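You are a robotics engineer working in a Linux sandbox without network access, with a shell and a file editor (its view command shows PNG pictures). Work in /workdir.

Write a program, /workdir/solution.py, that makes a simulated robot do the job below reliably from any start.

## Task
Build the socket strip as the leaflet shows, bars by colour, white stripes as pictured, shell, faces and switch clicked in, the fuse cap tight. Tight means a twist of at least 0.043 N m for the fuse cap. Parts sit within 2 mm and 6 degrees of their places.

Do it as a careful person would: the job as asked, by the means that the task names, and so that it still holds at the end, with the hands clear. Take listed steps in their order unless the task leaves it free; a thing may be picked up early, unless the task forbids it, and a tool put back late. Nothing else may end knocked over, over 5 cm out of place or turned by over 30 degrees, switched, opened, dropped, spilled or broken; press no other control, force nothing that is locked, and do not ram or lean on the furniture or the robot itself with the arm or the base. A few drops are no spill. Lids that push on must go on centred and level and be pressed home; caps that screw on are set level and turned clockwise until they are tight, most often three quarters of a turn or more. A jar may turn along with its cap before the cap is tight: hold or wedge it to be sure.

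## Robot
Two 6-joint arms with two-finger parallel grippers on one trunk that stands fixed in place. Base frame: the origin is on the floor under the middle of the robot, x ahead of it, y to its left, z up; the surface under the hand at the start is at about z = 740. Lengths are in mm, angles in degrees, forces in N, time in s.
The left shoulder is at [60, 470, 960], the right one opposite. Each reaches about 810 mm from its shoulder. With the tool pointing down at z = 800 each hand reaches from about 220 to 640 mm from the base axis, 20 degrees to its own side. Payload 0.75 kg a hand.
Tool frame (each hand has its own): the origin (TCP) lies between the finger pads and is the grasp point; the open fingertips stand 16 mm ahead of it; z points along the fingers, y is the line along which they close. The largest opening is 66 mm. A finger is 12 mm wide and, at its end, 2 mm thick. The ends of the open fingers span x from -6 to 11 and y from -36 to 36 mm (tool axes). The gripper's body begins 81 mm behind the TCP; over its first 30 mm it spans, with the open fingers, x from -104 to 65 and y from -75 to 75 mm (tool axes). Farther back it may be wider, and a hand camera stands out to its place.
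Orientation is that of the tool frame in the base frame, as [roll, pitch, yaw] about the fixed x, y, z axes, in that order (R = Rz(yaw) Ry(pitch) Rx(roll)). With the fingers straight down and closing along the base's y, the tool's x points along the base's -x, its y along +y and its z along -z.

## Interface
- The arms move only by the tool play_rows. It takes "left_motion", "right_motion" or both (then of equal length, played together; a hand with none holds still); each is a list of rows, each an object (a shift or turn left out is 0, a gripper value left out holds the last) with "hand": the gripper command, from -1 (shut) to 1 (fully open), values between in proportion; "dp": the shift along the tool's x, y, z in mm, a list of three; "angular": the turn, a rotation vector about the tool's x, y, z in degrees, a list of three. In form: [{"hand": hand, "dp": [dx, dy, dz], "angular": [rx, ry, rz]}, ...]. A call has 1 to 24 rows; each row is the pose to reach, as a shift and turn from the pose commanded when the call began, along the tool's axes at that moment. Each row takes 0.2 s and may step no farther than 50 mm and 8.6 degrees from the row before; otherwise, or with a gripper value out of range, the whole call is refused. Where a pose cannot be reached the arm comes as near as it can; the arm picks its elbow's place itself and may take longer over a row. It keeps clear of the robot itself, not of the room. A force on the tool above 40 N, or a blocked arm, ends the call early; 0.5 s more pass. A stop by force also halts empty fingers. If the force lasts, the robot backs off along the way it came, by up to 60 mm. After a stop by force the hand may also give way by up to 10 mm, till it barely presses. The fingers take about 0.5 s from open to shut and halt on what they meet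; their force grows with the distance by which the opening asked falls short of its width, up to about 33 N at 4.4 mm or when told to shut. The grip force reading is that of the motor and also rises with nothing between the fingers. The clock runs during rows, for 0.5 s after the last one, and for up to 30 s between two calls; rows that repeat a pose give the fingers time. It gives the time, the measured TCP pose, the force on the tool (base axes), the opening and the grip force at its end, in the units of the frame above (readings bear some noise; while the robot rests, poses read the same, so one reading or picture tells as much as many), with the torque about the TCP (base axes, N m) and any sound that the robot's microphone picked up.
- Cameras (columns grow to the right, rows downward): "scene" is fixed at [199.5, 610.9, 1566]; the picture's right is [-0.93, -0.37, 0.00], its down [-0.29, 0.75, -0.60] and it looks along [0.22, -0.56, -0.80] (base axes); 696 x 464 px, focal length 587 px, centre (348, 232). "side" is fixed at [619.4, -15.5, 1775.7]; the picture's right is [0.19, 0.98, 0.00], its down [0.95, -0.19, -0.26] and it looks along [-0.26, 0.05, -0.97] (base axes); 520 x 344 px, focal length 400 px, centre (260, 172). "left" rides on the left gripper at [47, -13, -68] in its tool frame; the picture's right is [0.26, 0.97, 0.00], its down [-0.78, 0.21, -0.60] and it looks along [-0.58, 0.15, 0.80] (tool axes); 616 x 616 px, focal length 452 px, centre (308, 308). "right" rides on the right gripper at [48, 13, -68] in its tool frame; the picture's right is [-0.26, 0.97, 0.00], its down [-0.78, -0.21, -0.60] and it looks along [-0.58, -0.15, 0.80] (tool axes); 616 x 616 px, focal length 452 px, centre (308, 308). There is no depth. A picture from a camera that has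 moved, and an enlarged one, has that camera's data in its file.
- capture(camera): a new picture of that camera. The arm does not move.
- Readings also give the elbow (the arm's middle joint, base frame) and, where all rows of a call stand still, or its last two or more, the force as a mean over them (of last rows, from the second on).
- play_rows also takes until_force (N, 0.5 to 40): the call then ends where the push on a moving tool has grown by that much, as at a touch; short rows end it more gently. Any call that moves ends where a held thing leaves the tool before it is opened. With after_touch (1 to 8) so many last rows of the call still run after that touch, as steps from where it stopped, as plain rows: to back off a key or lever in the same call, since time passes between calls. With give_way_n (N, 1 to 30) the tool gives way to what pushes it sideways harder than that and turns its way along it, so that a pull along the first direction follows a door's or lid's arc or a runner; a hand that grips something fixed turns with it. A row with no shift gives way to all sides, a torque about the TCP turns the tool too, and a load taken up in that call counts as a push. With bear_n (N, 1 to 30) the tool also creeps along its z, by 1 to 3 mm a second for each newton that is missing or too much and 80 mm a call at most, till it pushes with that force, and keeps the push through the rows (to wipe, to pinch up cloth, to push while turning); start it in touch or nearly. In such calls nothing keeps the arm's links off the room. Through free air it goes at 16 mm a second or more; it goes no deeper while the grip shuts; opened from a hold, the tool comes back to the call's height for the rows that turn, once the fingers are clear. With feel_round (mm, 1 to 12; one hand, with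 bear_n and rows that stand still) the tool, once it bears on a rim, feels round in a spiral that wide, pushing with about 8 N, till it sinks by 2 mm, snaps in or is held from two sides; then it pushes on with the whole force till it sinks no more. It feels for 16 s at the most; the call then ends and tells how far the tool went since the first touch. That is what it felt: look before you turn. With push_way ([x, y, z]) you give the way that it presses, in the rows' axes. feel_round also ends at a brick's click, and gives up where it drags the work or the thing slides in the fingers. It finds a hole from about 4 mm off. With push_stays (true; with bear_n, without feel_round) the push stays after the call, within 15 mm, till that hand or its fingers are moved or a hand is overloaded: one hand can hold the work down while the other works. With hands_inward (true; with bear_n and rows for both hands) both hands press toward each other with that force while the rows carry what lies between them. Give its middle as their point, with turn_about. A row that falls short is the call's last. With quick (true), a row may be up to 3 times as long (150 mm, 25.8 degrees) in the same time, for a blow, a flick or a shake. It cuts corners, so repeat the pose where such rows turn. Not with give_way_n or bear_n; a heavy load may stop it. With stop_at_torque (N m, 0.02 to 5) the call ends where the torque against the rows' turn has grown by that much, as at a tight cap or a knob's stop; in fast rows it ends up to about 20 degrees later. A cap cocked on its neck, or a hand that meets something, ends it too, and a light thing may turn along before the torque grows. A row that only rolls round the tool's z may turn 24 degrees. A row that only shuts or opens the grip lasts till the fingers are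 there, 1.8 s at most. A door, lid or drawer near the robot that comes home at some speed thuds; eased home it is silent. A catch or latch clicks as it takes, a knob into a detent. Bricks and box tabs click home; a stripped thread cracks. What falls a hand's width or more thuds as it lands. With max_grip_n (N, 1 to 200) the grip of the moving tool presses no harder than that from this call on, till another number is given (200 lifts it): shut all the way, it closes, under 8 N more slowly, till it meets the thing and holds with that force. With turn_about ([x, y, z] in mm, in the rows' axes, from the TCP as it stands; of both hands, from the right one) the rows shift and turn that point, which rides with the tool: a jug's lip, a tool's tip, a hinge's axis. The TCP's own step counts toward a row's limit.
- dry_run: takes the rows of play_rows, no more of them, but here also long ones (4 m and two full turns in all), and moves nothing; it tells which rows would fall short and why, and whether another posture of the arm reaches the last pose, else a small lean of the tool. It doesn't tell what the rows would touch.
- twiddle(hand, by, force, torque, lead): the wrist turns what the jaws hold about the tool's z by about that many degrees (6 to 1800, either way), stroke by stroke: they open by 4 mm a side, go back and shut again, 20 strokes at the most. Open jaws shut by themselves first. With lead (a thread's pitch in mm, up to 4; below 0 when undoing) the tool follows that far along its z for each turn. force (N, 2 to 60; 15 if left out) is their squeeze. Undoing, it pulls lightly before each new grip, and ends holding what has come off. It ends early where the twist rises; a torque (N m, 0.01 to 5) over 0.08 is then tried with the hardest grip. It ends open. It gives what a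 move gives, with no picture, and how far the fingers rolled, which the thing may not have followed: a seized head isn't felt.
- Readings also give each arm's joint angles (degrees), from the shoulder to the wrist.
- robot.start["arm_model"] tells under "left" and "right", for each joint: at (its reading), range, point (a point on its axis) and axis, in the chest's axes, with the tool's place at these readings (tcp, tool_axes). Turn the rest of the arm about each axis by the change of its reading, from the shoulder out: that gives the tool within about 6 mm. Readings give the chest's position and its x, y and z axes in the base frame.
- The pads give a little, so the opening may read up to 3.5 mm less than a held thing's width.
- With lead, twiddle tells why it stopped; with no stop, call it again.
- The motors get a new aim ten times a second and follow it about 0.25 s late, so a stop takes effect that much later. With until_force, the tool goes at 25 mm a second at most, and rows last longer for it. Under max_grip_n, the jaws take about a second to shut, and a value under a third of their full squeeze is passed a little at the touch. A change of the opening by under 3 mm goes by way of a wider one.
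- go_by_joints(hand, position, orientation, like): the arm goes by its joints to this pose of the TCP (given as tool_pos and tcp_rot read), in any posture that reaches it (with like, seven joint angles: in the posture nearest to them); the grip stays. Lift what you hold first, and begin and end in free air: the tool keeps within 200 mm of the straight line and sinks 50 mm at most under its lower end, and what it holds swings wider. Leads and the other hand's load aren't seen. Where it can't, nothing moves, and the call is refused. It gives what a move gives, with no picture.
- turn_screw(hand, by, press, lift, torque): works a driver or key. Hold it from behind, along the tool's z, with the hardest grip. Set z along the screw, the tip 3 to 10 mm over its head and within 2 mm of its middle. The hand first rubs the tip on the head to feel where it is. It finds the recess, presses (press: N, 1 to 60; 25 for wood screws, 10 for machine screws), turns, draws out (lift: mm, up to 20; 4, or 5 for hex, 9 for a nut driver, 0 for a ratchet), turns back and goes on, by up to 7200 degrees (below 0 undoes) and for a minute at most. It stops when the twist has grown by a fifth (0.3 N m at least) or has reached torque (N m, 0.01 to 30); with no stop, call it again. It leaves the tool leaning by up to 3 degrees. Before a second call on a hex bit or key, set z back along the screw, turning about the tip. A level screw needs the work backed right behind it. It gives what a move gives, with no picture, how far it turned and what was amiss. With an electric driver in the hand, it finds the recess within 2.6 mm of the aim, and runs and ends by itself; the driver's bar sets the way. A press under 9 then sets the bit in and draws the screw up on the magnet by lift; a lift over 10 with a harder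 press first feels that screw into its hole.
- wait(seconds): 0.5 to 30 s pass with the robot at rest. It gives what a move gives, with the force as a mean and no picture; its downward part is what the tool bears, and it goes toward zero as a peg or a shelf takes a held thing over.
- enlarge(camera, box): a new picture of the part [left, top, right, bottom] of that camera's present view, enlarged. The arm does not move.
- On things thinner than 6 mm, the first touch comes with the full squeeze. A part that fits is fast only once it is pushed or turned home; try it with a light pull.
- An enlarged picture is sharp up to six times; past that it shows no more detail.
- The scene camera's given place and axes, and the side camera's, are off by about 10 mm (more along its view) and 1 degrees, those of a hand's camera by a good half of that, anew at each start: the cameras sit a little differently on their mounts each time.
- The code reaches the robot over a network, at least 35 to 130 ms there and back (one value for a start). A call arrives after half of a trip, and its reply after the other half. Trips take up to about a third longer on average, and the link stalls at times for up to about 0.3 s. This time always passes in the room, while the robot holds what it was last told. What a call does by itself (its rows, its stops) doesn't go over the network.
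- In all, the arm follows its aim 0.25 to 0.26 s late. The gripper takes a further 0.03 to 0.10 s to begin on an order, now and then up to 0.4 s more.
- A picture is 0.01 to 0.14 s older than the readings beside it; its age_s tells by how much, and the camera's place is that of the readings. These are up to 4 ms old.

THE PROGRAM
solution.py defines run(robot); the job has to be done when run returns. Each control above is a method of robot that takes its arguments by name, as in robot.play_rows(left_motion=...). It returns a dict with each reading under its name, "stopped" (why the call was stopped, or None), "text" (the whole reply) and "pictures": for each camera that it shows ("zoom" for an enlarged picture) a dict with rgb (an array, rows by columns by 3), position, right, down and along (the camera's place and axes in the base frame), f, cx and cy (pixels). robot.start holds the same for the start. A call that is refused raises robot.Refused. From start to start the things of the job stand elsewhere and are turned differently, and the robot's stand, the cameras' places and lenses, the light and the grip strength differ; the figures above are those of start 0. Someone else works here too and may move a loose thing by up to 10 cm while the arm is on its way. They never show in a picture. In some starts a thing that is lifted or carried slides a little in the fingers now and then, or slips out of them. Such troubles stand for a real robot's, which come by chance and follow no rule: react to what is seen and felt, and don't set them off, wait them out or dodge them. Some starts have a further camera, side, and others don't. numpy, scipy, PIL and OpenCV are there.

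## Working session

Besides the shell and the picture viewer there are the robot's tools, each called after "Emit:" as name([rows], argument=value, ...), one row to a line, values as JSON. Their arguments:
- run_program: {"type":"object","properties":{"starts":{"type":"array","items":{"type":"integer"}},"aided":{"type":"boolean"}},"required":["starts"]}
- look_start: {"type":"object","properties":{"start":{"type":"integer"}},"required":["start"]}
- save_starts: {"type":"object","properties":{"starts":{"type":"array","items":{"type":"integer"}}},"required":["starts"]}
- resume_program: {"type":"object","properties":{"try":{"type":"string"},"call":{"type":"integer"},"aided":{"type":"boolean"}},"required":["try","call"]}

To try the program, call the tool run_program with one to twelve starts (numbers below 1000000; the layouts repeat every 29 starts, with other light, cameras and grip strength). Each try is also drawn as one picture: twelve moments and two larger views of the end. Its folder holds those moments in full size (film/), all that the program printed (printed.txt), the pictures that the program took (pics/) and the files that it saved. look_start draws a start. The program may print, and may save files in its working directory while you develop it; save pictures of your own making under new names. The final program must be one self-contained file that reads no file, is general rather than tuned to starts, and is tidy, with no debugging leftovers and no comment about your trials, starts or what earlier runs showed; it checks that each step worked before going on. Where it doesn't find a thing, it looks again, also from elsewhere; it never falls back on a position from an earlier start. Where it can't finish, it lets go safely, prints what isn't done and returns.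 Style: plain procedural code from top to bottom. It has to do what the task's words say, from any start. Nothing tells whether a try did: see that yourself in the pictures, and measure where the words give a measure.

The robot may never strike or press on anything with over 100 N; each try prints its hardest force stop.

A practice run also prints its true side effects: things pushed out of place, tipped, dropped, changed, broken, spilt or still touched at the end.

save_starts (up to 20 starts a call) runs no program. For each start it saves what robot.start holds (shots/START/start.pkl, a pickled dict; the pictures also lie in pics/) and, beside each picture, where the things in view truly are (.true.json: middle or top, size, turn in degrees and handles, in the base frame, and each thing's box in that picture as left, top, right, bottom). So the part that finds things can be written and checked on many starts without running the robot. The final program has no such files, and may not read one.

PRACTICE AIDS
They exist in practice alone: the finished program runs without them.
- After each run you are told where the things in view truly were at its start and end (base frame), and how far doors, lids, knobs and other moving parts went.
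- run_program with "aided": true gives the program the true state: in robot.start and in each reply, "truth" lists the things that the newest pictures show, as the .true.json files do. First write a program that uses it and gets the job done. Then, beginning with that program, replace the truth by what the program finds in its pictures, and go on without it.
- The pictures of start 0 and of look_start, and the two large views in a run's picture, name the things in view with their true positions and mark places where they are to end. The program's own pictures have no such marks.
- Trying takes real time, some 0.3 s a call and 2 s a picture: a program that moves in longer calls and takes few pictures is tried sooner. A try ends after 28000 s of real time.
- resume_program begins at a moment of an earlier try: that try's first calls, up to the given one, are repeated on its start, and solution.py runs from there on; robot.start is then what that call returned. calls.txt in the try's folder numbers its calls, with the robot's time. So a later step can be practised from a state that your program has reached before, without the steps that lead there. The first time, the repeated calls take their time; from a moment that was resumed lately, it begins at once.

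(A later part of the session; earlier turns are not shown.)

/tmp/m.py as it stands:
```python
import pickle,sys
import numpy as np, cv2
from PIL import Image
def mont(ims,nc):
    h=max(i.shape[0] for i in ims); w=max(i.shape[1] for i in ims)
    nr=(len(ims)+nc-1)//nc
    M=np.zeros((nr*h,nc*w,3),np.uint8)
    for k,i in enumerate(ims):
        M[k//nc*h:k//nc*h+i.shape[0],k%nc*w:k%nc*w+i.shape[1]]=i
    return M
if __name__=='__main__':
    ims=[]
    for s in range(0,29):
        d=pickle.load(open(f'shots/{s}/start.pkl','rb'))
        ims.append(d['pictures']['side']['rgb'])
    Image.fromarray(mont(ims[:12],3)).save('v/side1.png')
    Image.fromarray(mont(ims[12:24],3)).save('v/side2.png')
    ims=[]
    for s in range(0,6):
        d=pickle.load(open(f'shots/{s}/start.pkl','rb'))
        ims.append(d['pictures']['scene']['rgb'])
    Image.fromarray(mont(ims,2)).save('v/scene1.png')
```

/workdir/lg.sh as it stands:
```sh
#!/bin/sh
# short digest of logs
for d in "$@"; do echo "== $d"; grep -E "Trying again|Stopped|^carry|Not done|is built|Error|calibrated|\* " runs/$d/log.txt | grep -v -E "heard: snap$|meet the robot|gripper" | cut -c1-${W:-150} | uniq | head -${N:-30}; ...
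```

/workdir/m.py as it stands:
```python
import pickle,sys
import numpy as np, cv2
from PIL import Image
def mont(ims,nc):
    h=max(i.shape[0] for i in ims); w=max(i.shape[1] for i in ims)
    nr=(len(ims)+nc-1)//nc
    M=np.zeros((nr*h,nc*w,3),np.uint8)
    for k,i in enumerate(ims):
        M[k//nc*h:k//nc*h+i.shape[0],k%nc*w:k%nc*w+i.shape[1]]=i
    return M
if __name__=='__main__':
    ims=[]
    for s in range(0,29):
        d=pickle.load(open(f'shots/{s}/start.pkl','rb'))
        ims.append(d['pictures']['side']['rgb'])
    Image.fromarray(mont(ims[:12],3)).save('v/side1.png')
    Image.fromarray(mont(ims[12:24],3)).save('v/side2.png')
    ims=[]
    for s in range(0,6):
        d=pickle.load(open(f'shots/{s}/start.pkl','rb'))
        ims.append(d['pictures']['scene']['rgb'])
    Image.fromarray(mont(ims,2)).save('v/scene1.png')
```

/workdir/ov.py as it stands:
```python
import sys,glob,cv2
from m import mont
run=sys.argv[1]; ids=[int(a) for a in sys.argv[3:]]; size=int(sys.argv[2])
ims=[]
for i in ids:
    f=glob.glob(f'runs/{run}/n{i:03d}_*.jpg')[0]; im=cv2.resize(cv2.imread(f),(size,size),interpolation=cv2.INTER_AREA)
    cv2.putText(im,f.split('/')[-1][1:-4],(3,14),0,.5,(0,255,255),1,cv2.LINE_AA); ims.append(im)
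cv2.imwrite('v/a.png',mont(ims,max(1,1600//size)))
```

Emit:
run_program(starts=[59,70,67,56])

```text
start 59: the program ran to its end; ended at 1689 s after 974 calls; force stops 0; side effects: none; picture: runs/039_start59/film.png
truly, at the start (base frame, mm): lower shell middle [502.0, 67.0, 762.0], turned -89.0 degrees; brown contact bar middle [349.0, 282.0, 764.0], turned -89.0 degrees; green contact bar middle [384.0, 282.0, 764.0], turned -89.0 degrees; blue contact bar middle [419.0, 283.0, 764.0], turned -89.0 degrees; power inlet middle [563.0, 312.0, 763.0], turned 12.0 degrees; fuse holder middle [582.0, 222.0, 773.0], turned 130.0 degrees; ceramic fuse middle [352.0, -105.0, 769.0], turned -89.0 degrees; safety shutter middle [588.0, -6.0, 757.0], turned 110.0 degrees; safety shutter middle [353.0, 128.0, 757.0], turned -163.0 degrees; safety shutter middle [398.0, -312.0, 749.0], turned 100.0 degrees; upper shell middle [407.0, 65.0, 762.0], turned -89.0 degrees; switch button middle [650.0, -34.0, 752.0], turned -60.0 degrees; fuse cap middle [361.0, -267.0, 749.0], turned 2.0 degrees; socket face middle [494.0, -114.0, 758.0], turned -89.0 degrees; socket face middle [545.0, -209.0, 758.0], turned 65.0 degrees; socket face middle [643.0, -181.0, 756.0], turned -90.0 degrees
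truly, at the end (base frame, mm): lower shell middle [407.0, 51.0, 762.0], turned -119.0 degrees; brown contact bar middle [373.0, 18.0, 765.0], turned -119.0 degrees; green contact bar middle [385.0, 11.0, 765.0], turned -119.0 degrees; blue contact bar middle [397.0, 6.0, 765.0], turned -119.0 degrees; power inlet middle [466.0, 155.0, 766.0], turned -119.0 degrees; fuse holder middle [447.0, 122.0, 776.0], turned 151.0 degrees; ceramic fuse middle [352.0, -105.0, 769.0], turned -89.0 degrees; safety shutter middle [409.0, 56.0, 788.0], turned -119.0 degrees; safety shutter middle [361.0, -32.0, 788.0], turned 60.0 degrees; upper shell middle [407.0, 51.0, 780.0], turned -120.0 degrees; switch button middle [650.0, -34.0, 752.0], turned -60.0 degrees; fuse cap middle [361.0, -267.0, 749.0], turned 2.0 degrees; socket face middle [409.0, 56.0, 793.0], turned -120.0 degrees; socket face middle [446.0, -75.0, 758.0], turned -91.0 degrees; socket face middle [385.0, 12.0, 793.0], turned -119.0 degrees; card tray left outer wall middle [367.0, -422.0, 741.0], turned to -0.0 degrees (shut 90.0, open 0.0)
truly, parts that move: card tray left outer wall turns from 90 (shut) to 0 (open) degrees: -0 at the start, -0 to -0 on the way, -0 at the end
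Not done: face 3, fuse, switch, cap

start 70: the program ran to its end; ended at 1584 s after 902 calls; force stops 0; side effects: none; picture: runs/039_start70/film.png
truly, at the start (base frame, mm): lower shell middle [509.0, 70.0, 762.0], turned -90.0 degrees; brown contact bar middle [359.0, 287.0, 764.0], turned -90.0 degrees; green contact bar middle [394.0, 287.0, 764.0], turned -90.0 degrees; blue contact bar middle [429.0, 287.0, 764.0], turned -90.0 degrees; power inlet middle [591.0, 335.0, 763.0], turned 116.0 degrees; fuse holder middle [345.0, 150.0, 773.0], turned 162.0 degrees; ceramic fuse middle [357.0, -100.0, 769.0], turned -90.0 degrees; safety shutter middle [322.0, -83.0, 757.0], turned 54.0 degrees; safety shutter middle [462.0, -261.0, 746.0], turned 103.0 degrees; safety shutter middle [341.0, -210.0, 757.0], turned -3.0 degrees; upper shell middle [414.0, 70.0, 762.0], turned -90.0 degrees; switch button middle [545.0, -112.0, 763.0], turned -45.0 degrees; fuse cap middle [293.0, -171.0, 747.0], turned 118.0 degrees; socket face middle [451.0, -131.0, 758.0], turned -13.0 degrees; socket face middle [528.0, -182.0, 758.0], turned -157.0 degrees; socket face middle [616.0, -155.0, 758.0], turned -71.0 degrees
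truly, at the end (base frame, mm): lower shell middle [389.0, 40.0, 762.0], turned -75.0 degrees; brown contact bar middle [388.0, -7.0, 765.0], turned -75.0 degrees; green contact bar middle [402.0, -4.0, 765.0], turned -75.0 degrees; blue contact bar middle [414.0, 0.0, 765.0], turned 105.0 degrees; power inlet middle [358.0, 155.0, 766.0], turned -75.0 degrees; fuse holder middle [368.0, 119.0, 776.0], turned 102.0 degrees; ceramic fuse middle [367.0, 119.0, 793.0], turned 43.0 degrees; safety shutter middle [401.0, -4.0, 788.0], turned -75.0 degrees; safety shutter middle [415.0, -52.0, 788.0], turned 105.0 degrees; upper shell middle [389.0, 40.0, 780.0], turned -75.0 degrees; switch button middle [376.0, 90.0, 792.0], turned -36.0 degrees; fuse cap middle [368.0, 119.0, 807.0], turned 71.0 degrees; socket face middle [414.0, -52.0, 793.0], turned -75.0 degrees; socket face middle [401.0, -4.0, 793.0], turned -75.0 degrees; socket face middle [388.0, 45.0, 793.0], turned -74.0 degrees; card tray left front ear middle [350.0, -400.0, 741.0], turned to 0.0 degrees (shut 90.0, open 0.0)
truly, parts that move: card tray left front ear turns from 90 (shut) to 0 (open) degrees: 0 at the start, 0 to 0 on the way, 0 at the end
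The socket strip is built.

start 67: the program ran to its end; ended at 1481 s after 832 calls; force stops 0; side effects: none; picture: runs/039_start67/film.png
truly, at the start (base frame, mm): lower shell middle [459.0, 70.0, 762.0], turned -90.0 degrees; brown contact bar middle [309.0, 287.0, 764.0], turned -90.0 degrees; green contact bar middle [344.0, 287.0, 764.0], turned -90.0 degrees; blue contact bar middle [379.0, 287.0, 764.0], turned -90.0 degrees; power inlet middle [535.0, 182.0, 763.0], turned 34.0 degrees; fuse holder middle [301.0, 149.0, 773.0], turned -42.0 degrees; ceramic fuse middle [307.0, -100.0, 769.0], turned -90.0 degrees; safety shutter middle [276.0, -362.0, 749.0], turned 129.0 degrees; safety shutter middle [280.0, 54.0, 757.0], turned 167.0 degrees; safety shutter middle [258.0, -181.0, 752.0], turned -11.0 degrees; upper shell middle [364.0, 70.0, 762.0], turned -90.0 degrees; switch button middle [631.0, -39.0, 752.0], turned -86.0 degrees; fuse cap middle [284.0, -262.0, 747.0], turned -156.0 degrees; socket face middle [449.0, -110.0, 758.0], turned -90.0 degrees; socket face middle [477.0, -192.0, 758.0], turned -34.0 degrees; socket face middle [557.0, -170.0, 758.0], turned 104.0 degrees
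truly, at the end (base frame, mm): lower shell middle [378.0, -96.0, 762.0], turned -91.0 degrees; brown contact bar middle [363.0, -141.0, 765.0], turned -91.0 degrees; green contact bar middle [378.0, -141.0, 765.0], turned -91.0 degrees; blue contact bar middle [392.0, -142.0, 765.0], turned -91.0 degrees; power inlet middle [380.0, 23.0, 766.0], turned -91.0 degrees; fuse holder middle [379.0, -14.0, 776.0], turned -93.0 degrees; ceramic fuse middle [379.0, -14.0, 793.0], turned 54.0 degrees; safety shutter middle [377.0, -191.0, 788.0], turned 89.0 degrees; safety shutter middle [378.0, -91.0, 788.0], turned -90.0 degrees; safety shutter middle [378.0, -140.0, 788.0], turned 90.0 degrees; upper shell middle [378.0, -96.0, 780.0], turned -91.0 degrees; switch button middle [379.0, -44.0, 792.0], turned 71.0 degrees; fuse cap middle [379.0, -14.0, 807.0], turned 102.0 degrees; socket face middle [378.0, -141.0, 793.0], turned -91.0 degrees; socket face middle [377.0, -191.0, 793.0], turned -91.0 degrees; socket face middle [378.0, -91.0, 793.0], turned -91.0 degrees
The socket strip is built.

start 56: the program ran to its end; ended at 1709 s after 966 calls; force stops 0; side effects: none; picture: runs/039_start56/film.png
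truly, at the start (base frame, mm): lower shell middle [509.0, 20.0, 762.0], turned -90.0 degrees; brown contact bar middle [359.0, 237.0, 764.0], turned -90.0 degrees; green contact bar middle [394.0, 237.0, 764.0], turned -90.0 degrees; blue contact bar middle [429.0, 237.0, 764.0], turned -90.0 degrees; power inlet middle [577.0, 171.0, 763.0], turned 149.0 degrees; fuse holder middle [543.0, 280.0, 773.0], turned -105.0 degrees; ceramic fuse middle [357.0, -150.0, 769.0], turned -90.0 degrees; safety shutter middle [556.0, -234.0, 757.0], turned -178.0 degrees; safety shutter middle [589.0, -116.0, 757.0], turned 73.0 degrees; safety shutter middle [397.0, -283.0, 757.0], turned 56.0 degrees; upper shell middle [414.0, 20.0, 762.0], turned -90.0 degrees; switch button middle [492.0, -316.0, 752.0], turned 60.0 degrees; fuse cap middle [278.0, -225.0, 747.0], turned 76.0 degrees; socket face middle [499.0, -160.0, 758.0], turned -90.0 degrees; socket face middle [499.0, -245.0, 758.0], turned -90.0 degrees; socket face middle [565.0, -179.0, 758.0], turned 7.0 degrees
truly, at the end (base frame, mm): lower shell middle [391.0, -9.0, 762.0], turned -76.0 degrees; brown contact bar middle [388.0, -57.0, 765.0], turned -76.0 degrees; green contact bar middle [403.0, -53.0, 765.0], turned -76.0 degrees; blue contact bar middle [415.0, -49.0, 765.0], turned -76.0 degrees; power inlet middle [361.0, 106.0, 766.0], turned -75.0 degrees; fuse holder middle [370.0, 70.0, 776.0], turned 101.0 degrees; ceramic fuse middle [370.0, 71.0, 793.0], turned 22.0 degrees; safety shutter middle [415.0, -101.0, 788.0], turned -76.0 degrees; safety shutter middle [390.0, -4.0, 788.0], turned 105.0 degrees; safety shutter middle [402.0, -53.0, 788.0], turned -76.0 degrees; upper shell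 middle [391.0, -9.0, 780.0], turned -75.0 degrees; switch button middle [378.0, 41.0, 792.0], turned -166.0 degrees; fuse cap middle [370.0, 70.0, 807.0], turned 121.0 degrees; socket face middle [402.0, -53.0, 793.0], turned -76.0 degrees; socket face middle [390.0, -4.0, 793.0], turned -76.0 degrees; socket face middle [415.0, -101.0, 793.0], turned -76.0 degrees
The socket strip is built.
```

```bash
cd /workdir; W=130 ./lg.sh 039_start59 039_start70 039_start67 039_start56; sed -n '/dump face 2/,$p' runs/039_start59/log.txt | cut -c1-150 | head -120
```

```text
== 039_start59
calibrated [15, 12] 30
carry lower left -5.8 [500. 145. 751.] -89.0 tilt 0.0
carry lower left -9.1 [410.  55. 751.] -119.0 tilt 0.0
carry shutter 1 left 5.9 [340. 170. 751.] 15.0 tilt 0.0
carry face 1 right 2.6 [360. 130. 751.] -135.0 tilt 0.0
carry face 2 right 5.4 [358.2 128.1 758. ] -45.0 tilt 20.0
Trying again: the face 3 slipped from the fingers
carry face 3 right 49.9 [443.  -68.1 785.1] 66.0 tilt 105.0
Trying again: the fingers do not get round the face 3
carry face 3 right 2.2 [450. -70. 751.] 135.0 tilt 0.0
Trying again: the face 3 does not go in
carry face 3 right 42.7 [ 442.8 -119.6  781.1] 37.0 tilt 105.0
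Trying again: the fingers do not get round the face 3
Trying again: no grip takes the face 3 to its seat
carry face 3 right 50.8 [454.6 -75.6 785.7] 51.0 tilt 105.0
Trying again: the fingers do not get round the face 3
carry face 3 right 42.2 [ 442.8 -120.3  777.9] -170.0 tilt 105.0
Trying again: the fingers do not get round the face 3
Stopped: the face 3 could not be put in
Not done: face 3, fuse, switch, cap
== 039_start70
calibrated [15, 13] 33
carry lower left -7.7 [510. 205. 751.] -90.0 tilt 0.0
carry lower left -11.1 [390.  40. 751.] -75.0 tilt 0.0
Trying again: no grip takes the shutter 1 to its seat
carry shutter 1 right 31.9 [ 413.6 -200.9  763. ] -82.0 tilt 90.0
carry shutter 1 right 10.3 [335.9 -10.  757.9] 0.0 tilt 39.0
Trying again: the shutter 3 is not home
      * heard: pop
      * stopped in row 4 (right hand): the held thing left the tool; the commanded pose is now the measured one
carry cap right 0.0 [340. -10. 751.] 0.0 tilt 0.0
The socket strip is built.
== 039_start67
calibrated [15, 12] 32
Trying again: the inlet is not where it was
carry lower left -7.5 [380. -95. 751.] -90.0 tilt 0.0
Trying again: the shutter 1 is not home
carry shutter 2 right 3.7 [310. -30. 751.] -90.0 tilt 0.0
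carry switch right 31.9 [309.9  37.5 762. ] 180.0 tilt 90.0
carry switch left 7.8 [310.   0. 751.] 0.0 tilt 0.0
The socket strip is built.
== 039_start56
calibrated [14, 12] 34
carry lower left -12.2 [500. 100. 751.] -90.0 tilt 0.0
Trying again: the brown bar is not home
Trying again: the fingers do not get round the inlet
carry lower left -20.2 [390.  -5. 751.] -75.0 tilt 0.0
carry cap right 31.6 [ 496.  -136.4  759.9] 148.0 tilt 90.0
carry cap right 9.0 [ 500.  -122.5  759.9] -0.0 tilt 90.0
carry cap right 7.0 [338.3 -19.  753.4] 60.0 tilt 15.0
The socket strip is built.
dump face 2 t 1057.1
face 3 direct right 0.2 t 1057.1
  [114] sight_part face 3 0.48 [ 0.5 -1.1  1.1] [-0.   0.1 -0. ] sd [0.1 0.1 0.2]
   at grasp [ 0.8  1.  -0.6] 20
   closed 45.1 46.0 [-0.   0.  -0.3]
  [115] pick face 3 0.57 [-0.1 -0.1 -0.1] [-0.1 -0.2 -0.1] sd [1. 1. 1.]
Trying again: the face 3 slipped from the fingers
examine face 0.54 [529.3 -71.3 757.9] tilt 180.0 -42.0
  [116] find_parts face 3 0.54 [0. 0. 0.] [ 0.  0. -0.] sd [1. 1. 1.]
face 3 direct left inf t 1100.3
carry face 3 right 49.9 [443.  -68.1 785.1] 66.0 tilt 105.0
  [117] sight_part face 3 0.51 [-0.6  1.  -0.1] [0.6 0.  0.4] sd [0.1 0.1 0.1]
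   at grasp [-1.  -1.9 -2.3] 13
  [118] sight_part face 3 0.49 [ 0.1 -0.1 -0.1] [0. 0. 0.] sd [0.1 0.1 0.1]
   at grasp [-1.4 -1.8 -2.4] 13
  [119] sight_part face 3 0.49 [-0.2  0.3 -0.2] [0. 0. 0.] sd [0.1 0.1 0.1]
   at grasp [-1.6 -1.9 -2.7] 13
  [120] sight_part face 3 0.50 [ 0.1 -0.1  0.2] [-0. -0. -0.] sd [0.1 0.1 0.1]
   at grasp [-1.5 -1.2 -2.3] 13
  [121] sight_part face 3 0.50 [ 0.1 -0.3 -0.1] [-0.  0. -0.] sd [0.1 0.1 0.1]
   at grasp [-1.7  0.  -2.4] 13
Trying again: the fingers do not get round the face 3
examine face 0.43 [528.8 -70.7 754.3] tilt 0.0 -132.0
  [122] find_parts face 3 0.43 [0. 0. 0.] [-0. -0. -0.] sd [1. 1. 1.]
face 3 direct right 5.0 t 1187.4
carry face 3 right 2.2 [450. -70. 751.] 135.0 tilt 0.0
  [123] sight_part face 3 0.43 [ 1.   0.  -0.6] [ 0.4 -0.3  0.1] sd [0.1 0.1 0.2]
   at grasp [ 1.8 -0.5  0. ] 20
   closed 45.0 46.0 [1.6 1.7 1. ]
  [124] pick face 3 0.34 [ 0.3  0.2 -0.5] [-0.4 -0.1  0. ] sd [1. 1. 1.]
   in hand 0.34 0.33 change 2.7 [ 0.9 -0.3 -2.4] [ 0.2  0.2 -0.1]
  [125] set_down face 3 0.33 [0.3 0.2 2.5] [-0.  -0.2  0.1] sd [1. 1. 1.]
face 3 direct right 2.7 t 1236.3
  [126] sight_part face 3 0.32 [-4.2  0.1 -0. ] [0.3 0.1 0. ] sd [0.1 0.1 0.3]
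   at grasp [ 0.5  0.4 -0.9] 20
   closed 44.8 46.0 [-0.4  0.3  0.1]
  [127] pick face 3 0.30 [-0.3 -0.1 -0.1] [0.3 0.2 0.1] sd [1. 1. 1.]
   in hand 0.3 0.26 change 3.2 [-0.3 -0.1  1.9] [-0.3  3.6 -0.2]
  [128] insert face 3 0.26 [-0.1 -0.2 -1.8] [-3.   1.9  0.2] sd [1. 1. 1.]
  [129] sees_strip lower 0.75 [ 0.2  0.2 -0.1] [-0.1  0.  -0.1] sd [0.1 0.1 0.2]
   peck [0. 0. 0.] [0.2 1.2 5.3] [-0.2 -1.8  7.8]
   peck [-0.2 -0.1  0. ] [-0.9  0.4  5.7] [-0.3 -2.2  6.8]
   peck [ 0.3 -0.1  0. ] [ 0.3 -0.7  5.5] [-1.6 -2.6  6. ]
   peck [ 0.3 -0.1  0. ] [-0.1 -0.1  5.6] [-0.8 -1.4  6.9]
   peck [0.9 0.  0. ] [ 1.1 -0.4  5.6] [-1.8 -0.5  5.1]
   peck [-0.6 -0.1 -0. ] [-1.2  0.3  5.8] [-1.8 -1.1  6.2]
   peck [ 0.5  0.3 -0. ] [1.5 0.6 5.8] [-1.1 -1.3  6.2]
   peck [0. 0. 0.] [-0.4  1.7  5.5] [-2.  -2.2  6.2]
   in hand 0.3 0.27 change 0.2 [-0.1  0.   0.1] [-0.2  0.1 -0. ]
  [130] insert face 3 0.27 [-0.1  0.  -0.1] [0.  0.2 0. ] sd [1. 1. 1.]
  [131] sees_strip lower 0.78 [0.  0.5 0. ] [-0.  0.  0.] sd [0.2 0.1 0.2]
   peck [0. 0. 0.] [-0.9  0.5  5.5] [-0.3 -0.1  8.5]
   peck [ 0.3 -0.1  0. ] [ 0.4 -1.7  5.7] [-1.4 -2.9  6.8]
   peck [ 0.3 -0.1  0. ] [-1.2 -0.6  5. ] [-0.2  1.2  9.1]
   peck [0.4 0.  0. ] [ 0.9 -0.1  5.4] [-1.4 -1.3  6. ]
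   peck [ 0.2  0.1 -0. ] [-0.7  0.6  5.2] [0.9 0.4 9.3]
   peck [ 0.3 -0.1  0. ] [ 0.1 -0.8  5.1] [0.1 1.7 7.6]
   peck [ 0.3  0.2 -0. ] [1.8 1.6 5. ] [-0.9 -1.5  5.8]
   peck [ 0.3  0.2 -0. ] [0.4 0.8 4.9] [-0.9 -2.5  6.7]
   in hand 0.3 0.26 change 0.4 [-0.  0.  0.] [ 0.   0.8 -0. ]
  [132] insert face 3 0.26 [-0.1 -0.1 -0.2] [-0.7  0.3 -0. ] sd [1. 1. 1.]
  [133] sees_strip lower 0.78 [ 0.2 -0.  -0.1] [-0. -0.  0.] sd [0.1 0.1 0.2]
   peck [0. 0. 0.] [-0.3  1.3  5.2] [1.4 0.  7.9]
   peck [ 0.1 -0.2  0. ] [ 1.4 -0.6  5. ] [-2.4 -4.3  7.1]
   peck [-0.2 -0.1  0. ] [-1.3 -0.5  5. ] [0.4 1.  8.2]
   peck [0. 0. 0.] [-0.4 -1.3  5.2] [-0.9 -0.9  7. ]
   peck [ 0.2  0.1 -0. ] [-0.5 -0.7  5. ] [0.6 0.6 7.7]
   peck [ 0.3  0.2 -0. ] [-0.9 -1.2  5. ] [-0.4  1.2  9.3]
   peck [ 0.3  0.2 -0. ] [ 0.9 -0.2  5.2] [-1.4 -1.1  6.2]
   peck [ 0.1  0.3 -0. ] [ 1.  -0.3  5.3] [-1.6 -0.9  6.1]
   in hand 0.3 0.27 change 0.6 [-0.  0. -0.] [0.1 1.1 0. ]
  [134] insert face 3 0.27 [-0.1 -0.4 -0.1] [-1.   0.4 -0.1] sd [1. 1. 1.]
  [135] sees_strip lower 0.79 [0.4 0.3 0. ] [-0. -0.  0.] sd [0.1 0.1 0.2]
   peck [0. 0. 0.] [-0.4  1.5  5.1] [ 0.5 -0.4  5.6]
   peck [0. 0. 0.] [ 0.9 -0.7  5.1] [-3.2 -3.1  6.6]
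   peck [-0.2 -0.1  0. ] [-1.3  1.   5. ] [-1.  -1.1  6.2]
   peck [0. 0. 0.] [-0.9 -0.3  5.3] [ 1.1 -0.8  7.3]
   peck [ 0.2  0.1 -0. ] [-0.2 -0.1  5.3] [-0.9 -0.4  5.5]
   peck [0.6 0.1 0. ] [0.8 0.1 4.9] [-0.2 -1.8  5. ]
   peck [ 0.2  0.1 -0. ] [-0.5 -0.5  5.2] [-0.3 -1.2  5.5]
   peck [ 0.7  0.4 -0. ] [0.6 0.3 5.2] [ 0.8 -0.2  4.7]
   in hand 0.3 0.27 change 0.6 [-0.  0. -0.] [0.1 1.2 0. ]
  [136] insert face 3 0.27 [-0.1 -0.2 -0.1] [-1.   0.5 -0.1] sd [1. 1. 1.]
  [137] sees_strip lower 0.78 [-0.1  0.2  0.1] [-0. -0.  0.] sd [0.1 0.1 0.2]
   peck [0. 0. 0.] [0.  0.8 5.1] [-0.9 -1.   5.9]
   peck [ 0.1 -0.2  0. ] [ 0.7 -0.5  5.1] [-0.1 -1.8  6.1]
   peck [-0.4 -0.  -0. ] [ 1.  -0.3  4.9] [-3.  -3.4  5.3]
   peck [-0.6 -0.1 -0. ] [-0.5 -0.6  5.2] [-1.9 -2.9  7. ]
   peck [-0.5  0.2 -0. ] [-2.4  0.5  5. ] [0.1 0.2 8. ]
   peck [-0.5  0.2 -0. ] [-1.6  0.   4.5] [-0.1  0.1 10.1]
   peck [-0.1  0.2 -0. ] [-0.2 -0.   4.7] [-0.4 -1.1  5. ]
   peck [ 0.3  0.4 -0. ] [0.2 0.4 4.4] [-1.3 -0.3  7.2]
Trying again: the face 3 does not go in
   in hand 0.3 0.25 change 0.4 [-0.1  0.1 -0.2] [ 0.2 -0.1  0.2]
  [138] set_down face 3 0.25 [-0.3 -0.3 -0.1] [ 0.1  0.1 -0.2] sd [1. 1. 1.]
examine face 0.59 [449.8 -70.  758.2] tilt 180.0 -90.0
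  [139] find_parts face 3 0.59 [0. 0. 0.] [-0.  0.  0.] sd [1. 1. 1.]
face 3 direct left inf t 1416.9
carry face 3 right 42.7 [ 442.8 -119.6  781.1] 37.0 tilt 105.0
  [140] sight_part face 3 0.53 [-0.6  0.7 -0.3] [0.5 0.2 0.2] sd [0.  0.1 0.1]
   at grasp [-2.1 -0.8 -1.9] 20
  [141] sight_part face 3 0.53 [ 0.2  0.1 -0.2] [0. 0. 0.] sd [0.  0.1 0.1]
   at grasp [-2.6 -2.6 -1.7] 20
  [142] sight_part face 3 0.53 [-0.3  0.3 -0.3] [ 0.  -0.1 -0.1] sd [0.  0.1 0.1]
   at grasp [-2.9 -1.2 -2.3] 20
  [143] sight_part face 3 0.53 [ 0.1 -0.2  0.6] [-0.   0.1  0.1] sd [0.  0.1 0.1]
   at grasp [-0.9 -2.3 -2.2] 20
  [144] sight_part face 3 0.51 [-0.1  0.1 -0.1] [ 0.  -0.7 -0.3] sd [0.  0.1 0.1]
   at grasp [-0.9 -0.1 -2.2] 20
Trying again: the fingers do not get round the face 3
examine face 0.58 [449.6 -69.9 758.4] tilt 180.0 180.0
  [145] find_parts face 3 0.58 [0. 0. 0.] [-0.  0. -0.] sd [1. 1. 1.]
face 3 direct left inf t 1509.2
strip plan 0.00022498425096273422
Trying again: no grip takes the face 3 to its seat
examine face 0.63 [449.5 -70.3 758.7] tilt 180.0 89.0
  [146] find_parts face 3 0.63 [0. 0. 0.] [ 0. -0.  0.] sd [1. 1. 1.]
face 3 direct left inf t 1534.1
carry face 3 right 50.8 [454.6 -75.6 785.7] 51.0 tilt 105.0
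  [147] sight_part face 3 0.55 [ 0.6 -0.   0. ] [-0.4  0.5  0. ] sd [0.1 0.  0.1]
```

```bash
cd /workdir; grep -n -B14 -A22 "heard: pop" runs/039_start70/log.txt | cut -c1-150; grep -n -B4 -A6 "left the tool" runs/039_start70/log.txt | cut -c1-150; python ov.py 039_start59 420 115 116 117 122 123 127
```

```text
279-   gap [79. 68. 59. 53. 66. 67. 66. 79.] 0.1
280-face 1 direct right 5.5 t 1042.5
281-  [123] sight_part face 1 0.50 [ 0.3 -0.2  0.2] [0.3 0.1 0.2] sd [0.1 0.  0.2]
282-   at grasp [1.  0.3 1.9] 20
283-   closed 45.4 46.0 [-1.1 -0.1 -2.1]
284-  [124] pick face 1 0.40 [ 0.1  0.1 -0.5] [-0.1 -0.3 -0.4] sd [1. 1. 1.]
285-   in hand 0.4 0.53 change 0.3 [-0.2 -0.   0. ] [0.1 0.4 0.1]
286-  [125] insert face 1 0.53 [0.4 0.  0.1] [-0.3  0.3 -0.2] sd [1. 1. 1.]
287-  [126] sees_strip lower 0.55 [ 0.4 -0.1  0.1] [-0.1  0.  -0. ] sd [0.1 0.1 0.2]
288-   peck [0. 0. 0.] [-1.4  1.8  5.9] [-0.7 -0.7  3.9]
289-   peck [0. 0. 0.] [ 0.2 -0.1  2.1] [-0.2 -1.6  0.5]
290-   press 8 [388.5  44.1 809.3] [ 2.   3.8 13. ]
291-      * heard: snap
292-   swung [388.1  44.2 809.4] [ 1.1  3.6 13.6]
293:      * heard: pop
294-press on [-34   0  40]
295-  [127] sees_strip lower 0.67 [0.3 0.2 0.1] [ 0.1 -0.1 -0.1] sd [0.1 0.1 0.2]
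296-press on [-5.  0. 49.]
297-  [128] sees_strip lower 0.75 [ 0.3 -0.5 -0. ] [0.  0.1 0. ] sd [0.1 0.1 0.2]
298-      * heard: snap
299-dump face 1 t 1109.6
300-  [129] sees_strip lower 0.60 [-0.3  0.1 -0.2] [ 0.   0.2 -0.1] sd [0.1 0.1 0.4]
301-  [130] sees_strip lower 0.66 [-0.1 -0.2 -0. ] [-0.   0.1  0. ] sd [0.2 0.1 0.4]
302-  [131] looks_seated shutter 2 0.89 [ 0.4 -0.2 -0.3] [ 0.8 -0.3 -1.3] sd [1. 1. 1.]
303-  [132] looks_seated shutter 2 0.89 [ 0.4 -0.2 -0.3] [ 0.8 -0.3 -1.3] sd [1. 1. 1.]
304-   gap [89. 74. 57. 56. 72. 72. 80. 64.] -0.1
305-face 2 direct right 0.7 t 1116.9
306-  [133] sight_part face 2 0.53 [ 0.6  0.6 -0. ] [ 0.2 -0.5  0. ] sd [0.1 0.  0.1]
307-   at grasp [-1.2  0.3 -0. ] 20
308-   closed 45.3 46.0 [ 0.4  0.3 -0.9]
309-  [134] pick face 2 0.46 [ 0.1  0.2 -0.2] [ 0.1 -0.   0.1] sd [1. 1. 1.]
310-   in hand 0.46 0.58 change 0.5 [-0.1 -0.1  0.3] [0.1 0.3 0.1]
311-  [135] insert face 2 0.58 [-0.2 -0.3 -0.5] [-0.2 -0.1 -0.1] sd [1. 1. 1.]
312-  [136] sees_strip lower 0.60 [-1.1  0.3  0.1] [-0.1 -0.1  0.1] sd [0.2 0.2 0.3]
313-   peck [0. 0. 0.] [-0.6 -0.6  5.5] [0.9 0.1 9.2]
314-   peck [0.2 0.1 0. ] [1.1 2.4 5.8] [1.8 3.2 9.8]
315-   peck [0.2 0.1 0. ] [ 0.9 -1.6  5.7] [-1.1 -2.1  8.4]
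327-  [140] sees_strip lower 0.65 [-0.5 -0.2  0.1] [-0.  -0.  -0.3] sd [0.2 0.1 0.2]
328-   peck [0. 0. 0.] [ 0.1 -0.1  0.8] [-1.4  0.   2.5]
329-      * heard: snap
330-   press 8 [412.5 -50.8 807.8] [-0.3  0.7 12.3]
331:      * stopped in row 4 (right hand): the held thing left the tool; the commanded pose is now the measured one
332-dump face 3 t 1196.3
333-fuse direct left 3.0 t 1196.3
334-  [141] sight_part fuse 0.43 [ 0.1 -0.5  0.1] [-0.4  0.6 -0. ] sd [0.1 0.4 2.8]
335-   at grasp [ 2.8 -0.1 -0.2] 20
336-  [142] sight_part fuse 0.43 [0.  0.1 0.1] [-0.5 -0.3  0.1] sd [0.1 0.5 2.8]
337-   at grasp [ 4.5 -1.1 -4. ] 20
```

View /workdir/v/a.png

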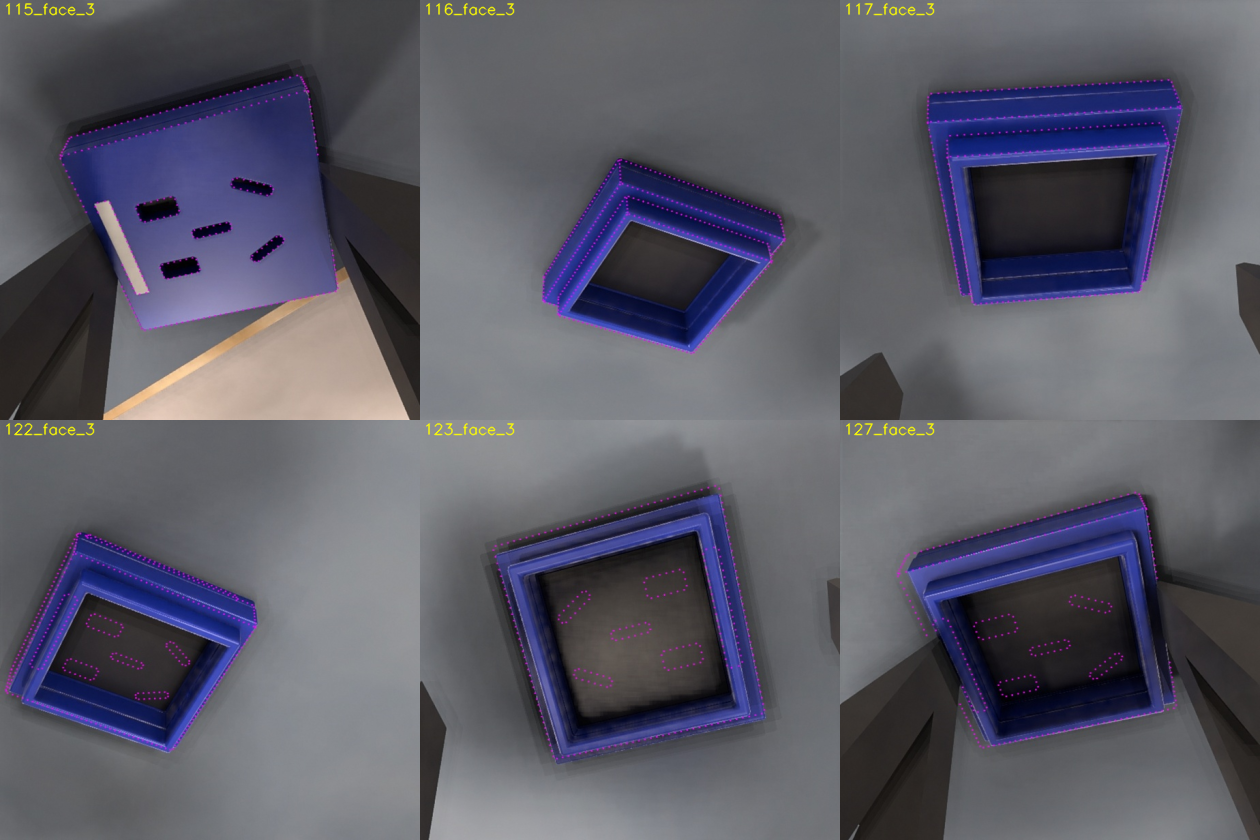

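```bash
cd /workdir; sed -n 1,142p src/20_models.py; ls runs/039_start59/pics | tail -3; cat src/40_vision.py
```

```text
# ---------------------------------------------------------------------------- solid models


def box(x0, x1, y0, y1, z0, z1, solid=True):
    return "box", solid, np.array([x0, y0, z0], float), np.array([x1, y1, z1], float)


def slab(x, y, length, width, z0, z1, solid=True):
    return box(x - length / 2, x + length / 2, y - width / 2, y + width / 2, z0, z1, solid)


def rod(x, y, diameter, z0, z1, solid=True):
    return ("rod",) + slab(x, y, diameter, diameter, z0, z1, solid)[1:]


def inside(shapes, points):
    """Which points lie in the solid. Later shapes add to earlier ones or cut into them."""
    result = np.zeros(points.shape[:-1], bool)
    for form, solid, low, high in shapes:
        hit = ((points >= low) & (points <= high)).all(-1)
        if form == "rod":
            hit &= norm(points[..., :2] - (low + high)[:2] / 2, axis=-1) <= (high - low)[0] / 2
        result[hit] = solid
    return result


def spread(length, spacing):
    count = max(2, round(length / spacing))
    return (np.arange(count)[:, None] + 0.5) / count * 2 - 1


def creases(shapes, spacing):
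    """Points on the solid's edges, the normals of the two faces there, and which are convex."""
    rows = []
    for form, _, low, high in shapes:
        mid, half = (low + high) / 2, (high - low) / 2
        if form == "box":
            for along, a, b in ((X, Y, Z), (Y, Z, X), (Z, X, Y)):
                line = spread(2 * half @ along, spacing) * along
                rows += [(mid + (line + i * a + j * b) * half, a, b)
                         for i in (-1, 1) for j in (-1, 1)]
        else:
            ring = about(2, 180 * spread(2 * np.pi * half[0], spacing)[:, 0])[..., 0]
            rows += [(mid + (ring + end * Z) * half, ring, Z) for end in (-1, 1)]
    P, A, B = np.concatenate([np.broadcast_arrays(*row) for row in rows], axis=1)
    signs = np.array([(1, 1), (1, -1), (-1, 1), (-1, -1)])
    filled = np.stack([inside(shapes, P + 0.12 * (i * A + j * B)) for i, j in signs], 1)
    convex, concave = filled.sum(1) == 1, filled.sum(1) == 3
    outward = signs[(filled == convex[:, None]).argmax(1)] * np.where(convex, -1, 1)[:, None]
    keep = np.flatnonzero(convex | concave)
    keep = keep[np.unique(np.round(P[keep] / 0.5), axis=0, return_index=True)[1]]
    return P[keep], (A * outward[:, :1])[keep], (B * outward[:, 1:])[keep], convex[keep]


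def voxels(shapes, low, high, cell):
    axes = [np.arange(low[i] + cell / 2, high[i], cell) for i in range(3)]
    grid = np.zeros([len(a) for a in axes], bool)
    for form, solid, a, b in shapes:
        part = tuple(slice(*np.searchsorted(axes[i], [a[i], b[i]])) for i in range(3))
        mid = (a + b) / 2
        radius = np.hypot(axes[0][part[0], None] - mid[0], axes[1][None, part[1]] - mid[1])
        grid[part][(radius <= b[0] - mid[0]) | (form == "box")] = solid
    return np.pad(grid, 1)


def make_model(shapes, marks=(), spacing=1.0, cell=0.25, rounding=0.65):
    """Marks are flat rectangles on upper faces: x, y, length, width, z, turn."""
    P, A, B, convex = creases(shapes, spacing)
    D = np.cross(A, B)
    for x, y, length, width, z, turn in marks:
        u, v = about(2, turn).T[:2]
        for along, across in ((u * length, v * width), (v * width, u * length)):
            line = spread(norm(along), spacing) * along / 2 + [x, y, z]
            line = np.r_[line + across / 2, line - across / 2]
            up = np.tile(Z, (len(line), 1))
            P, A, B, D = np.r_[P, line], np.r_[A, up], np.r_[B, up], np.r_[D, 0 * up + unit(along)]
            convex = np.r_[convex, np.ones(len(line), bool)]
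    low = np.min([s[2] for s in shapes if s[1]], 0)
    high = np.max([s[3] for s in shapes if s[1]], 0)
    return dict(shapes=shapes, P=P, A=A, B=B, D=D, convex=convex, low=low, high=high,
                mid=(low + high) / 2, spacing=spacing, cell=cell,
                rounding=rounding * (convex & (np.sum(A * B, 1) < 0.5))[:, None],
                grid=voxels(shapes, low, high, cell))


@lru_cache(None)
def skin_of(kind):
    """Points all over a model's surface."""
    model = MODEL[kind]
    cells = np.argwhere(model["grid"] & ~ndimage.binary_erosion(model["grid"]))
    points = model["low"] + (cells - 0.5) * model["cell"]
    return points[np.unique(np.round(points / 0.7) @ [1e6, 1e3, 1], return_index=True)[1]]


SOCKETS_X = (-5, 45, 95)
GROOVES_Y = {"brown": -14, "green": 0, "blue": 14}
FUSE_X, SWITCH_X = -82, -52
PINS = ((-7, 10), (0, 14), (7, 10))


def lidded(bottom, top):
    """The upper shell, alone or on the lower one."""
    return make_model(
        [slab(0, 0, 260, 56, bottom, top), rod(FUSE_X, 0, 17.4, top - 13, top, False),
         rod(SWITCH_X, 0, 16.1, top - 13, top, False)]
        + [slab(x, 0, 41.2, 41.2, top - 7, top, False) for x in SOCKETS_X]
        + [slab(x, 0, 23.3, 17.4, top - 9.7, top - 7, False) for x in SOCKETS_X], (), 2, 0.5, 0.2)


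MODEL = {
    "board": make_model([slab(0, 0, 638, 328, -11, -1), slab(0, 0, 628, 317.6, -1, 0)], (), 6, 1, 0),
    "lower": make_model(
        [slab(0, 0, 260, 56, 0.2, 22), slab(0, 0, 254, 50, 10, 22, False),
         box(-127, -104, -25, 25, 10, 14), box(-127, -107.4, -13.6, 13.6, 3, 14, False),
         box(-130, -127, -13.6, 13.6, 3, 22, False), slab(-122.5, 0, 4.2, 35.2, 3, 14, False),
         slab(FUSE_X, 0, 21.2, 21.2, 3, 10, False), slab(SWITCH_X, 0, 24, 40, 3, 10, False)]
        + [slab(45, y, 151.2, 3.6, 3, 10, False) for y in GROOVES_Y.values()],
        [(x, y, 4.3, 9, 10, 0) for x in (-35, 123.7) for y in GROOVES_Y.values()], 2, 0.5, 0.5),
    "upper": lidded(5.6, 23),
    "strip": lidded(0.6, 40),
    "rack": make_model([slab(0, 0, 165.2, 100, 0.4, 8.7)], spacing=3, cell=1),
    "block": make_model([box(-20.3, 74.5, -17.9, 17.9, 0.4, 13), rod(0, 0, 7.8, 2, 13, False),
                         rod(55.5, 0, 16.3, 2, 13, False)], spacing=2, cell=0.5),
    "bar": make_model([slab(0, 0, 150, 2.3, 0, 10)]
                      + [slab(x, 0, 9.8, 4.8, 7.3, 22) for x in (-50, 0, 50)]
                      + [slab(x, 0, 33.8, 4.8, 7.3, 13.5) for x in (-25, 25)], rounding=0.15),
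    "inlet": make_model([slab(0, 0, 22, 26, 0, 24), slab(-3.5, 0, 3, 34, 0, 24),
                         box(-11, 3, -10.7, 10.7, 3.7, 20.7, False)]
                        + [slab(-2.5, y, 11, 2, z - 2, z + 2) for y, z in PINS]),
    "holder": make_model([slab(0, 0, 20, 20, 0, 8), rod(0, 0, 16, 8, 45),
                          rod(0, 0, 7.2, 20, 45, False)], rounding=0.45),
    "shutter": make_model([slab(0, 0, 22, 16, 0, 3), slab(0, 0, 15, 5, 3, 13)], spacing=0.8),
    "face": make_model([slab(0, 0, 40, 40, 0, 6), slab(0, 0, 46, 46, 6, 15)],
                       [(0, 19, 24, 3.1, 15, 0), (7.5, 9, 4, 8, 15, 0), (-7.5, 9, 4, 8, 15, 0),
                        (0, 0, 2, 8, 15, 0), (7.5, -10, 2, 8, 15, -30), (-7.5, -10, 2, 8, 15, 30)],
                       1.3, 0.5),
    "fuse": make_model([rod(0, 0, 6, 0, 32)], spacing=0.7, rounding=0.3),
    "switch": make_model([rod(0, 0, 15, 0, 12.2), rod(0, 0, 22, 12.2, 21), rod(0, 0, 15, 21, 25)]),
    "cap": make_model([rod(0, 0, 17.9, 0, 15), rod(0, 0, 6.4, 0, 9, False)], spacing=0.7, rounding=1),
}


990_zoom.png
999_zoom.json
999_zoom.png
# ---------------------------------------------------------------------------- fitting models

WIDE = ((2, 6), (2, 4), (1, 5), (1, 3), (0, 4), (0, 2))  # pyramid level, reach in its pixels
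NARROW = WIDE[2:]


def camera_pose(picture):
    axes = np.array([picture["right"], picture["down"], picture["along"]]).T
    return pose(picture["position"], Rotation.from_matrix(axes).as_matrix())


def make_view(hand, picture):
    view = dict(hand=hand, rgb=picture["rgb"], f=picture["f"], width=ARM[hand]["width"],
                centre=np.array([picture["cx"], picture["cy"]]) - 0.5,
                q=joints_at(hand, camera_pose(picture) @ inv(ARM[hand]["given_mount"])))
    update_view(view)
    return view


def update_view(view):
    """Sets the view's camera pose by the calibration, and masks the fingers."""
    hand = view["hand"]
    view["tool"] = true_pose(hand, view["q"])
    view["camera"] = view["tool"] @ mount(hand)
    view["free"] = np.ones(view["rgb"].shape[:2], np.uint8)
    for side in (-1, 1):
        for backs in ((0, 45), (45, 72)):
            corners = []
            for back in backs:
                rear, front, inner, outer = finger_section(view["width"], back)
                corners += [(x, side * y, 16 - back) for y in (inner, outer)
                            for x in (rear, front + 8 * (back > 45))]
            pixels = project(view, apply(view["tool"], np.array(corners))).clip(-9000, 9000)
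            cv2.fillConvexPoly(view["free"], cv2.convexHull(np.round(pixels).astype(np.int32)), 0)
    view["free"] = cv2.erode(view["free"], np.ones((9, 9), np.uint8))


def snap(hand, point=None, radius=0):
    """A new view; given a point, enlarged to this radius around it."""
    if point is None:
        return make_view(hand, STATE["robot"].capture(camera=hand)["pictures"][hand])
    lens = ARM[hand]["lens"]
    p = apply(inv(tool(hand) @ mount(hand)), point)
    size = lens["size"]
    half = np.clip(lens["f"] * radius / p[2], size / 10, size / 2)
    u, v = np.clip(p[:2] / p[2] * lens["f"] + [lens["cx"], lens["cy"]], half, size - half)
    part = [int(u - half), int(v - half), int(u - half) + int(2 * half), int(v - half) + int(2 * half)]
    return make_view(hand, STATE["robot"].enlarge(camera=hand, box=part)["pictures"]["zoom"])


def snap_blank(hand):
    """A view without a picture, to tell what the camera would see."""
    lens = ARM[hand]["lens"]
    view = dict(hand=hand, rgb=np.zeros((lens["size"],) * 2), f=lens["f"], width=ARM[hand]["width"],
                centre=np.array([lens["cx"], lens["cy"]]), q=ARM[hand]["q"])
    update_view(view)
    return view


def pyramid(view, level):
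    if "levels" not in view:
        view["levels"] = [cv2.GaussianBlur(np.log(view["rgb"].astype(np.float32) + 20), (0, 0), 0.7)]
    while len(view["levels"]) <= level:
        view["levels"].append(cv2.pyrDown(view["levels"][-1]))
    return view["levels"][level]


def project(view, points):
    Q = apply(inv(view["camera"]), points)
    return Q[..., :2] / np.maximum(Q[..., 2:], 1) * view["f"] + view["centre"]


def in_sight(view, pixels):
    u, v = np.round(pixels).clip(-1, 9999).astype(int).T
    rows, columns = view["free"].shape
    seen = (u > 3) & (v > 3) & (u < columns - 4) & (v < rows - 4)
    seen[seen] = view["free"][v[seen], u[seen]] > 0
    return seen


def edge_normals(Q, D):
    """Unit normals in the picture of edges with these places and directions in the camera frame."""
    tangent = D[..., :2] - Q[..., :2] / Q[..., 2:] * D[..., 2:]
    return unit(tangent)[..., ::-1] * [1, -1], norm(tangent, axis=-1)


def edges_in_view(view, model, T, screens=()):
    """The model's edges that are in sight: points, pixels, normals there and weights."""
    eye = view["camera"][:3, 3]
    P, D, W = visible_edges(model, apply(inv(T), eye))
    P, R = apply(T, P), view["camera"][:3, :3]
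    Q = (P - eye) @ R
    normal, length = edge_normals(Q, D @ T[:3, :3].T @ R)
    pixels = project(view, P)
    keep = in_sight(view, pixels) & (length > 0.15) & (Q[:, 2] > 20)
    for kind, place in screens:
        back = inv(place)
        ahead = P[keep] + 0.8 * unit(eye - P[keep])
        keep[keep] = ~screened(MODEL[kind], apply(back, ahead), apply(back, eye))
    return P[keep], pixels[keep], normal[keep], W[keep]


def edge_candidates(view, pixels, normal, level, reach):
    """Offsets and strengths of the three strongest edges along each normal."""
    steps = np.arange(-reach - 2, reach + 3)
    tangent = normal[:, ::-1] * [1, -1]
    grid = (pixels[:, None, None] / 2**level + steps[:, None] * normal[:, None, None]
            + np.array([-1.5, 0, 1.5])[:, None, None] * tangent[:, None, None])
    profile = cv2.remap(pyramid(view, level), grid.reshape(len(pixels), -1, 2).astype(np.float32), None,
                        cv2.INTER_LINEAR, borderMode=cv2.BORDER_REPLICATE)
    profile = profile.reshape(len(pixels), 3, -1, 3).mean(1)
    slope = norm(profile[:, 2:] - profile[:, :-2], axis=2)
    a, b, c = slope[:, :-2], slope[:, 1:-1], slope[:, 2:]
    strength = np.where((b >= a) & (b > c), b, 0)
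    offset = steps[2:-2] + np.clip(0.5 * (a - c) / np.minimum(a - 2 * b + c, -1e-6), -1, 1)
    best = np.argsort(-strength, 1)[:, :3]
    return np.take_along_axis(offset, best, 1) * 2**level, np.take_along_axis(strength, best, 1)


def belief(shift, turn, axes=np.eye(3)):
    """The weight of a prior pose that is known to within this shift and turn along the axes."""
    weight = np.zeros((6, 6))
    weight[:3, :3] = axes / np.square(shift) @ axes.T
    weight[3:, 3:] = axes / np.square(turn) @ axes.T
    return weight


def pixel_slopes(view, P, normal, centre):
    """How far edges move along their normals as their body shifts, and turns about the centre."""
    Q = apply(inv(view["camera"]), P)
    slope = np.c_[normal, -np.sum(normal * Q[:, :2], 1) / Q[:, 2]] * view["f"] / Q[:, 2:]
    slope = slope @ view["camera"][:3, :3].T
    return np.c_[slope, np.radians(np.cross(P - centre, slope))]


def fit(views, model, T, prior, stages=WIDE, screens=(), expected=None):
    """Fits a model's edges to the views. Gives the pose, a score (0 to 1) and the fit's weight."""
    expected = T if expected is None else expected
    for level, reach in stages:
        centre = apply(T, model["mid"])
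        drift = np.r_[centre - apply(expected, model["mid"]), turn_of(T @ inv(expected))]
        rows = []
        for view in views:
            P, pixels, normal, W = edges_in_view(view, model, T, screens)
            if len(P):
                J = pixel_slopes(view, P, normal, centre)
                rows.append((J, W) + edge_candidates(view, pixels, normal, level, reach))
        if sum(len(row[0]) for row in rows) < 12:
            return T, 0.0, np.zeros((6, 6))
        J, W, offset, strength = (np.concatenate(column) for column in zip(*rows))
        quality = (strength / (strength + 0.06)) ** 2
        step, index = np.zeros(6), np.arange(len(J))
        for scale in np.geomspace(0.7 * reach, max(0.9, 0.2 * reach), 5) * 2**level:
            match = quality / (1 + ((offset - (J @ step)[:, None]) / scale) ** 2) ** 2
            best = match.argmax(1)
            weight = match[index, best] * W * 0.25 / scale**2
            firmness = J.T @ (J * weight[:, None])
            step = np.linalg.solve(firmness + prior, J.T @ (weight * offset[index, best]) - prior @ drift)
        T = nudged(T, step, centre)
    return T, float(match[index, best] @ W / W.sum()), firmness


def edge_maps(view, level, margin):
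    """For twelve directions, how much of an edge with that normal each pixel shows."""
    gx, gy = (cv2.Sobel(pyramid(view, level), cv2.CV_32F, *d) / 4 for d in ((1, 0), (0, 1)))
    xx, xy, yy = (gx * gx).sum(2), (gx * gy).sum(2), (gy * gy).sum(2)
    strength, direction = np.sqrt(xx + yy), 0.5 * np.arctan2(2 * xy, xx - yy)
    strength = strength / (strength + 0.12) * view["free"][:: 2**level, :: 2**level]
    maps = [cv2.GaussianBlur(strength * np.cos(direction - k * np.float32(np.pi / 12)) ** 8, (0, 0), 0.7)
            for k in range(12)]
    maps = np.pad(maps, ((0, 0), (margin, margin + 1), (margin, margin + 1)))
    return np.lib.stride_tricks.sliding_window_view(maps, (2 * margin + 1,) * 2, (1, 2))


def direction_bins(normal):
    return np.round(np.arctan2(normal[..., 1], normal[..., 0]) * 12 / np.pi).astype(int) % 12


def slide(view, model, guesses, level, margin, screens=()):
    """Slides each guess over the picture to where its edges match best; the best come first."""
    maps = edge_maps(view, level, margin)
    found = []
    for T in guesses:
        P, pixels, normal, W = edges_in_view(view, model, T, screens)
        some = slice(None, None, len(P) // 300 + 1)
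        if len(P) > 12:
            u, v = np.round(pixels[some] / 2**level).astype(int).T
            score = np.tensordot(W[some], maps[direction_bins(normal[some]), v, u], 1) / W[some].sum()
            row, column = np.unravel_index(score.argmax(), score.shape)
            depth = apply(inv(view["camera"]), P)[:, 2].mean()
            shift = np.array([column - margin, row - margin, 0]) * 2**level * depth / view["f"]
            found.append((score.max(), moved(T, view["camera"][:3, :3] @ shift)))
    return [T for _, T in sorted(found, key=lambda pair: -pair[0])]


def best_fit(views, model, guesses, prior, **options):
    results = [fit(views, model, T, prior, **options) for T in guesses]
    return max(results, key=lambda result: result[1], default=(None, 0.0, None))
```

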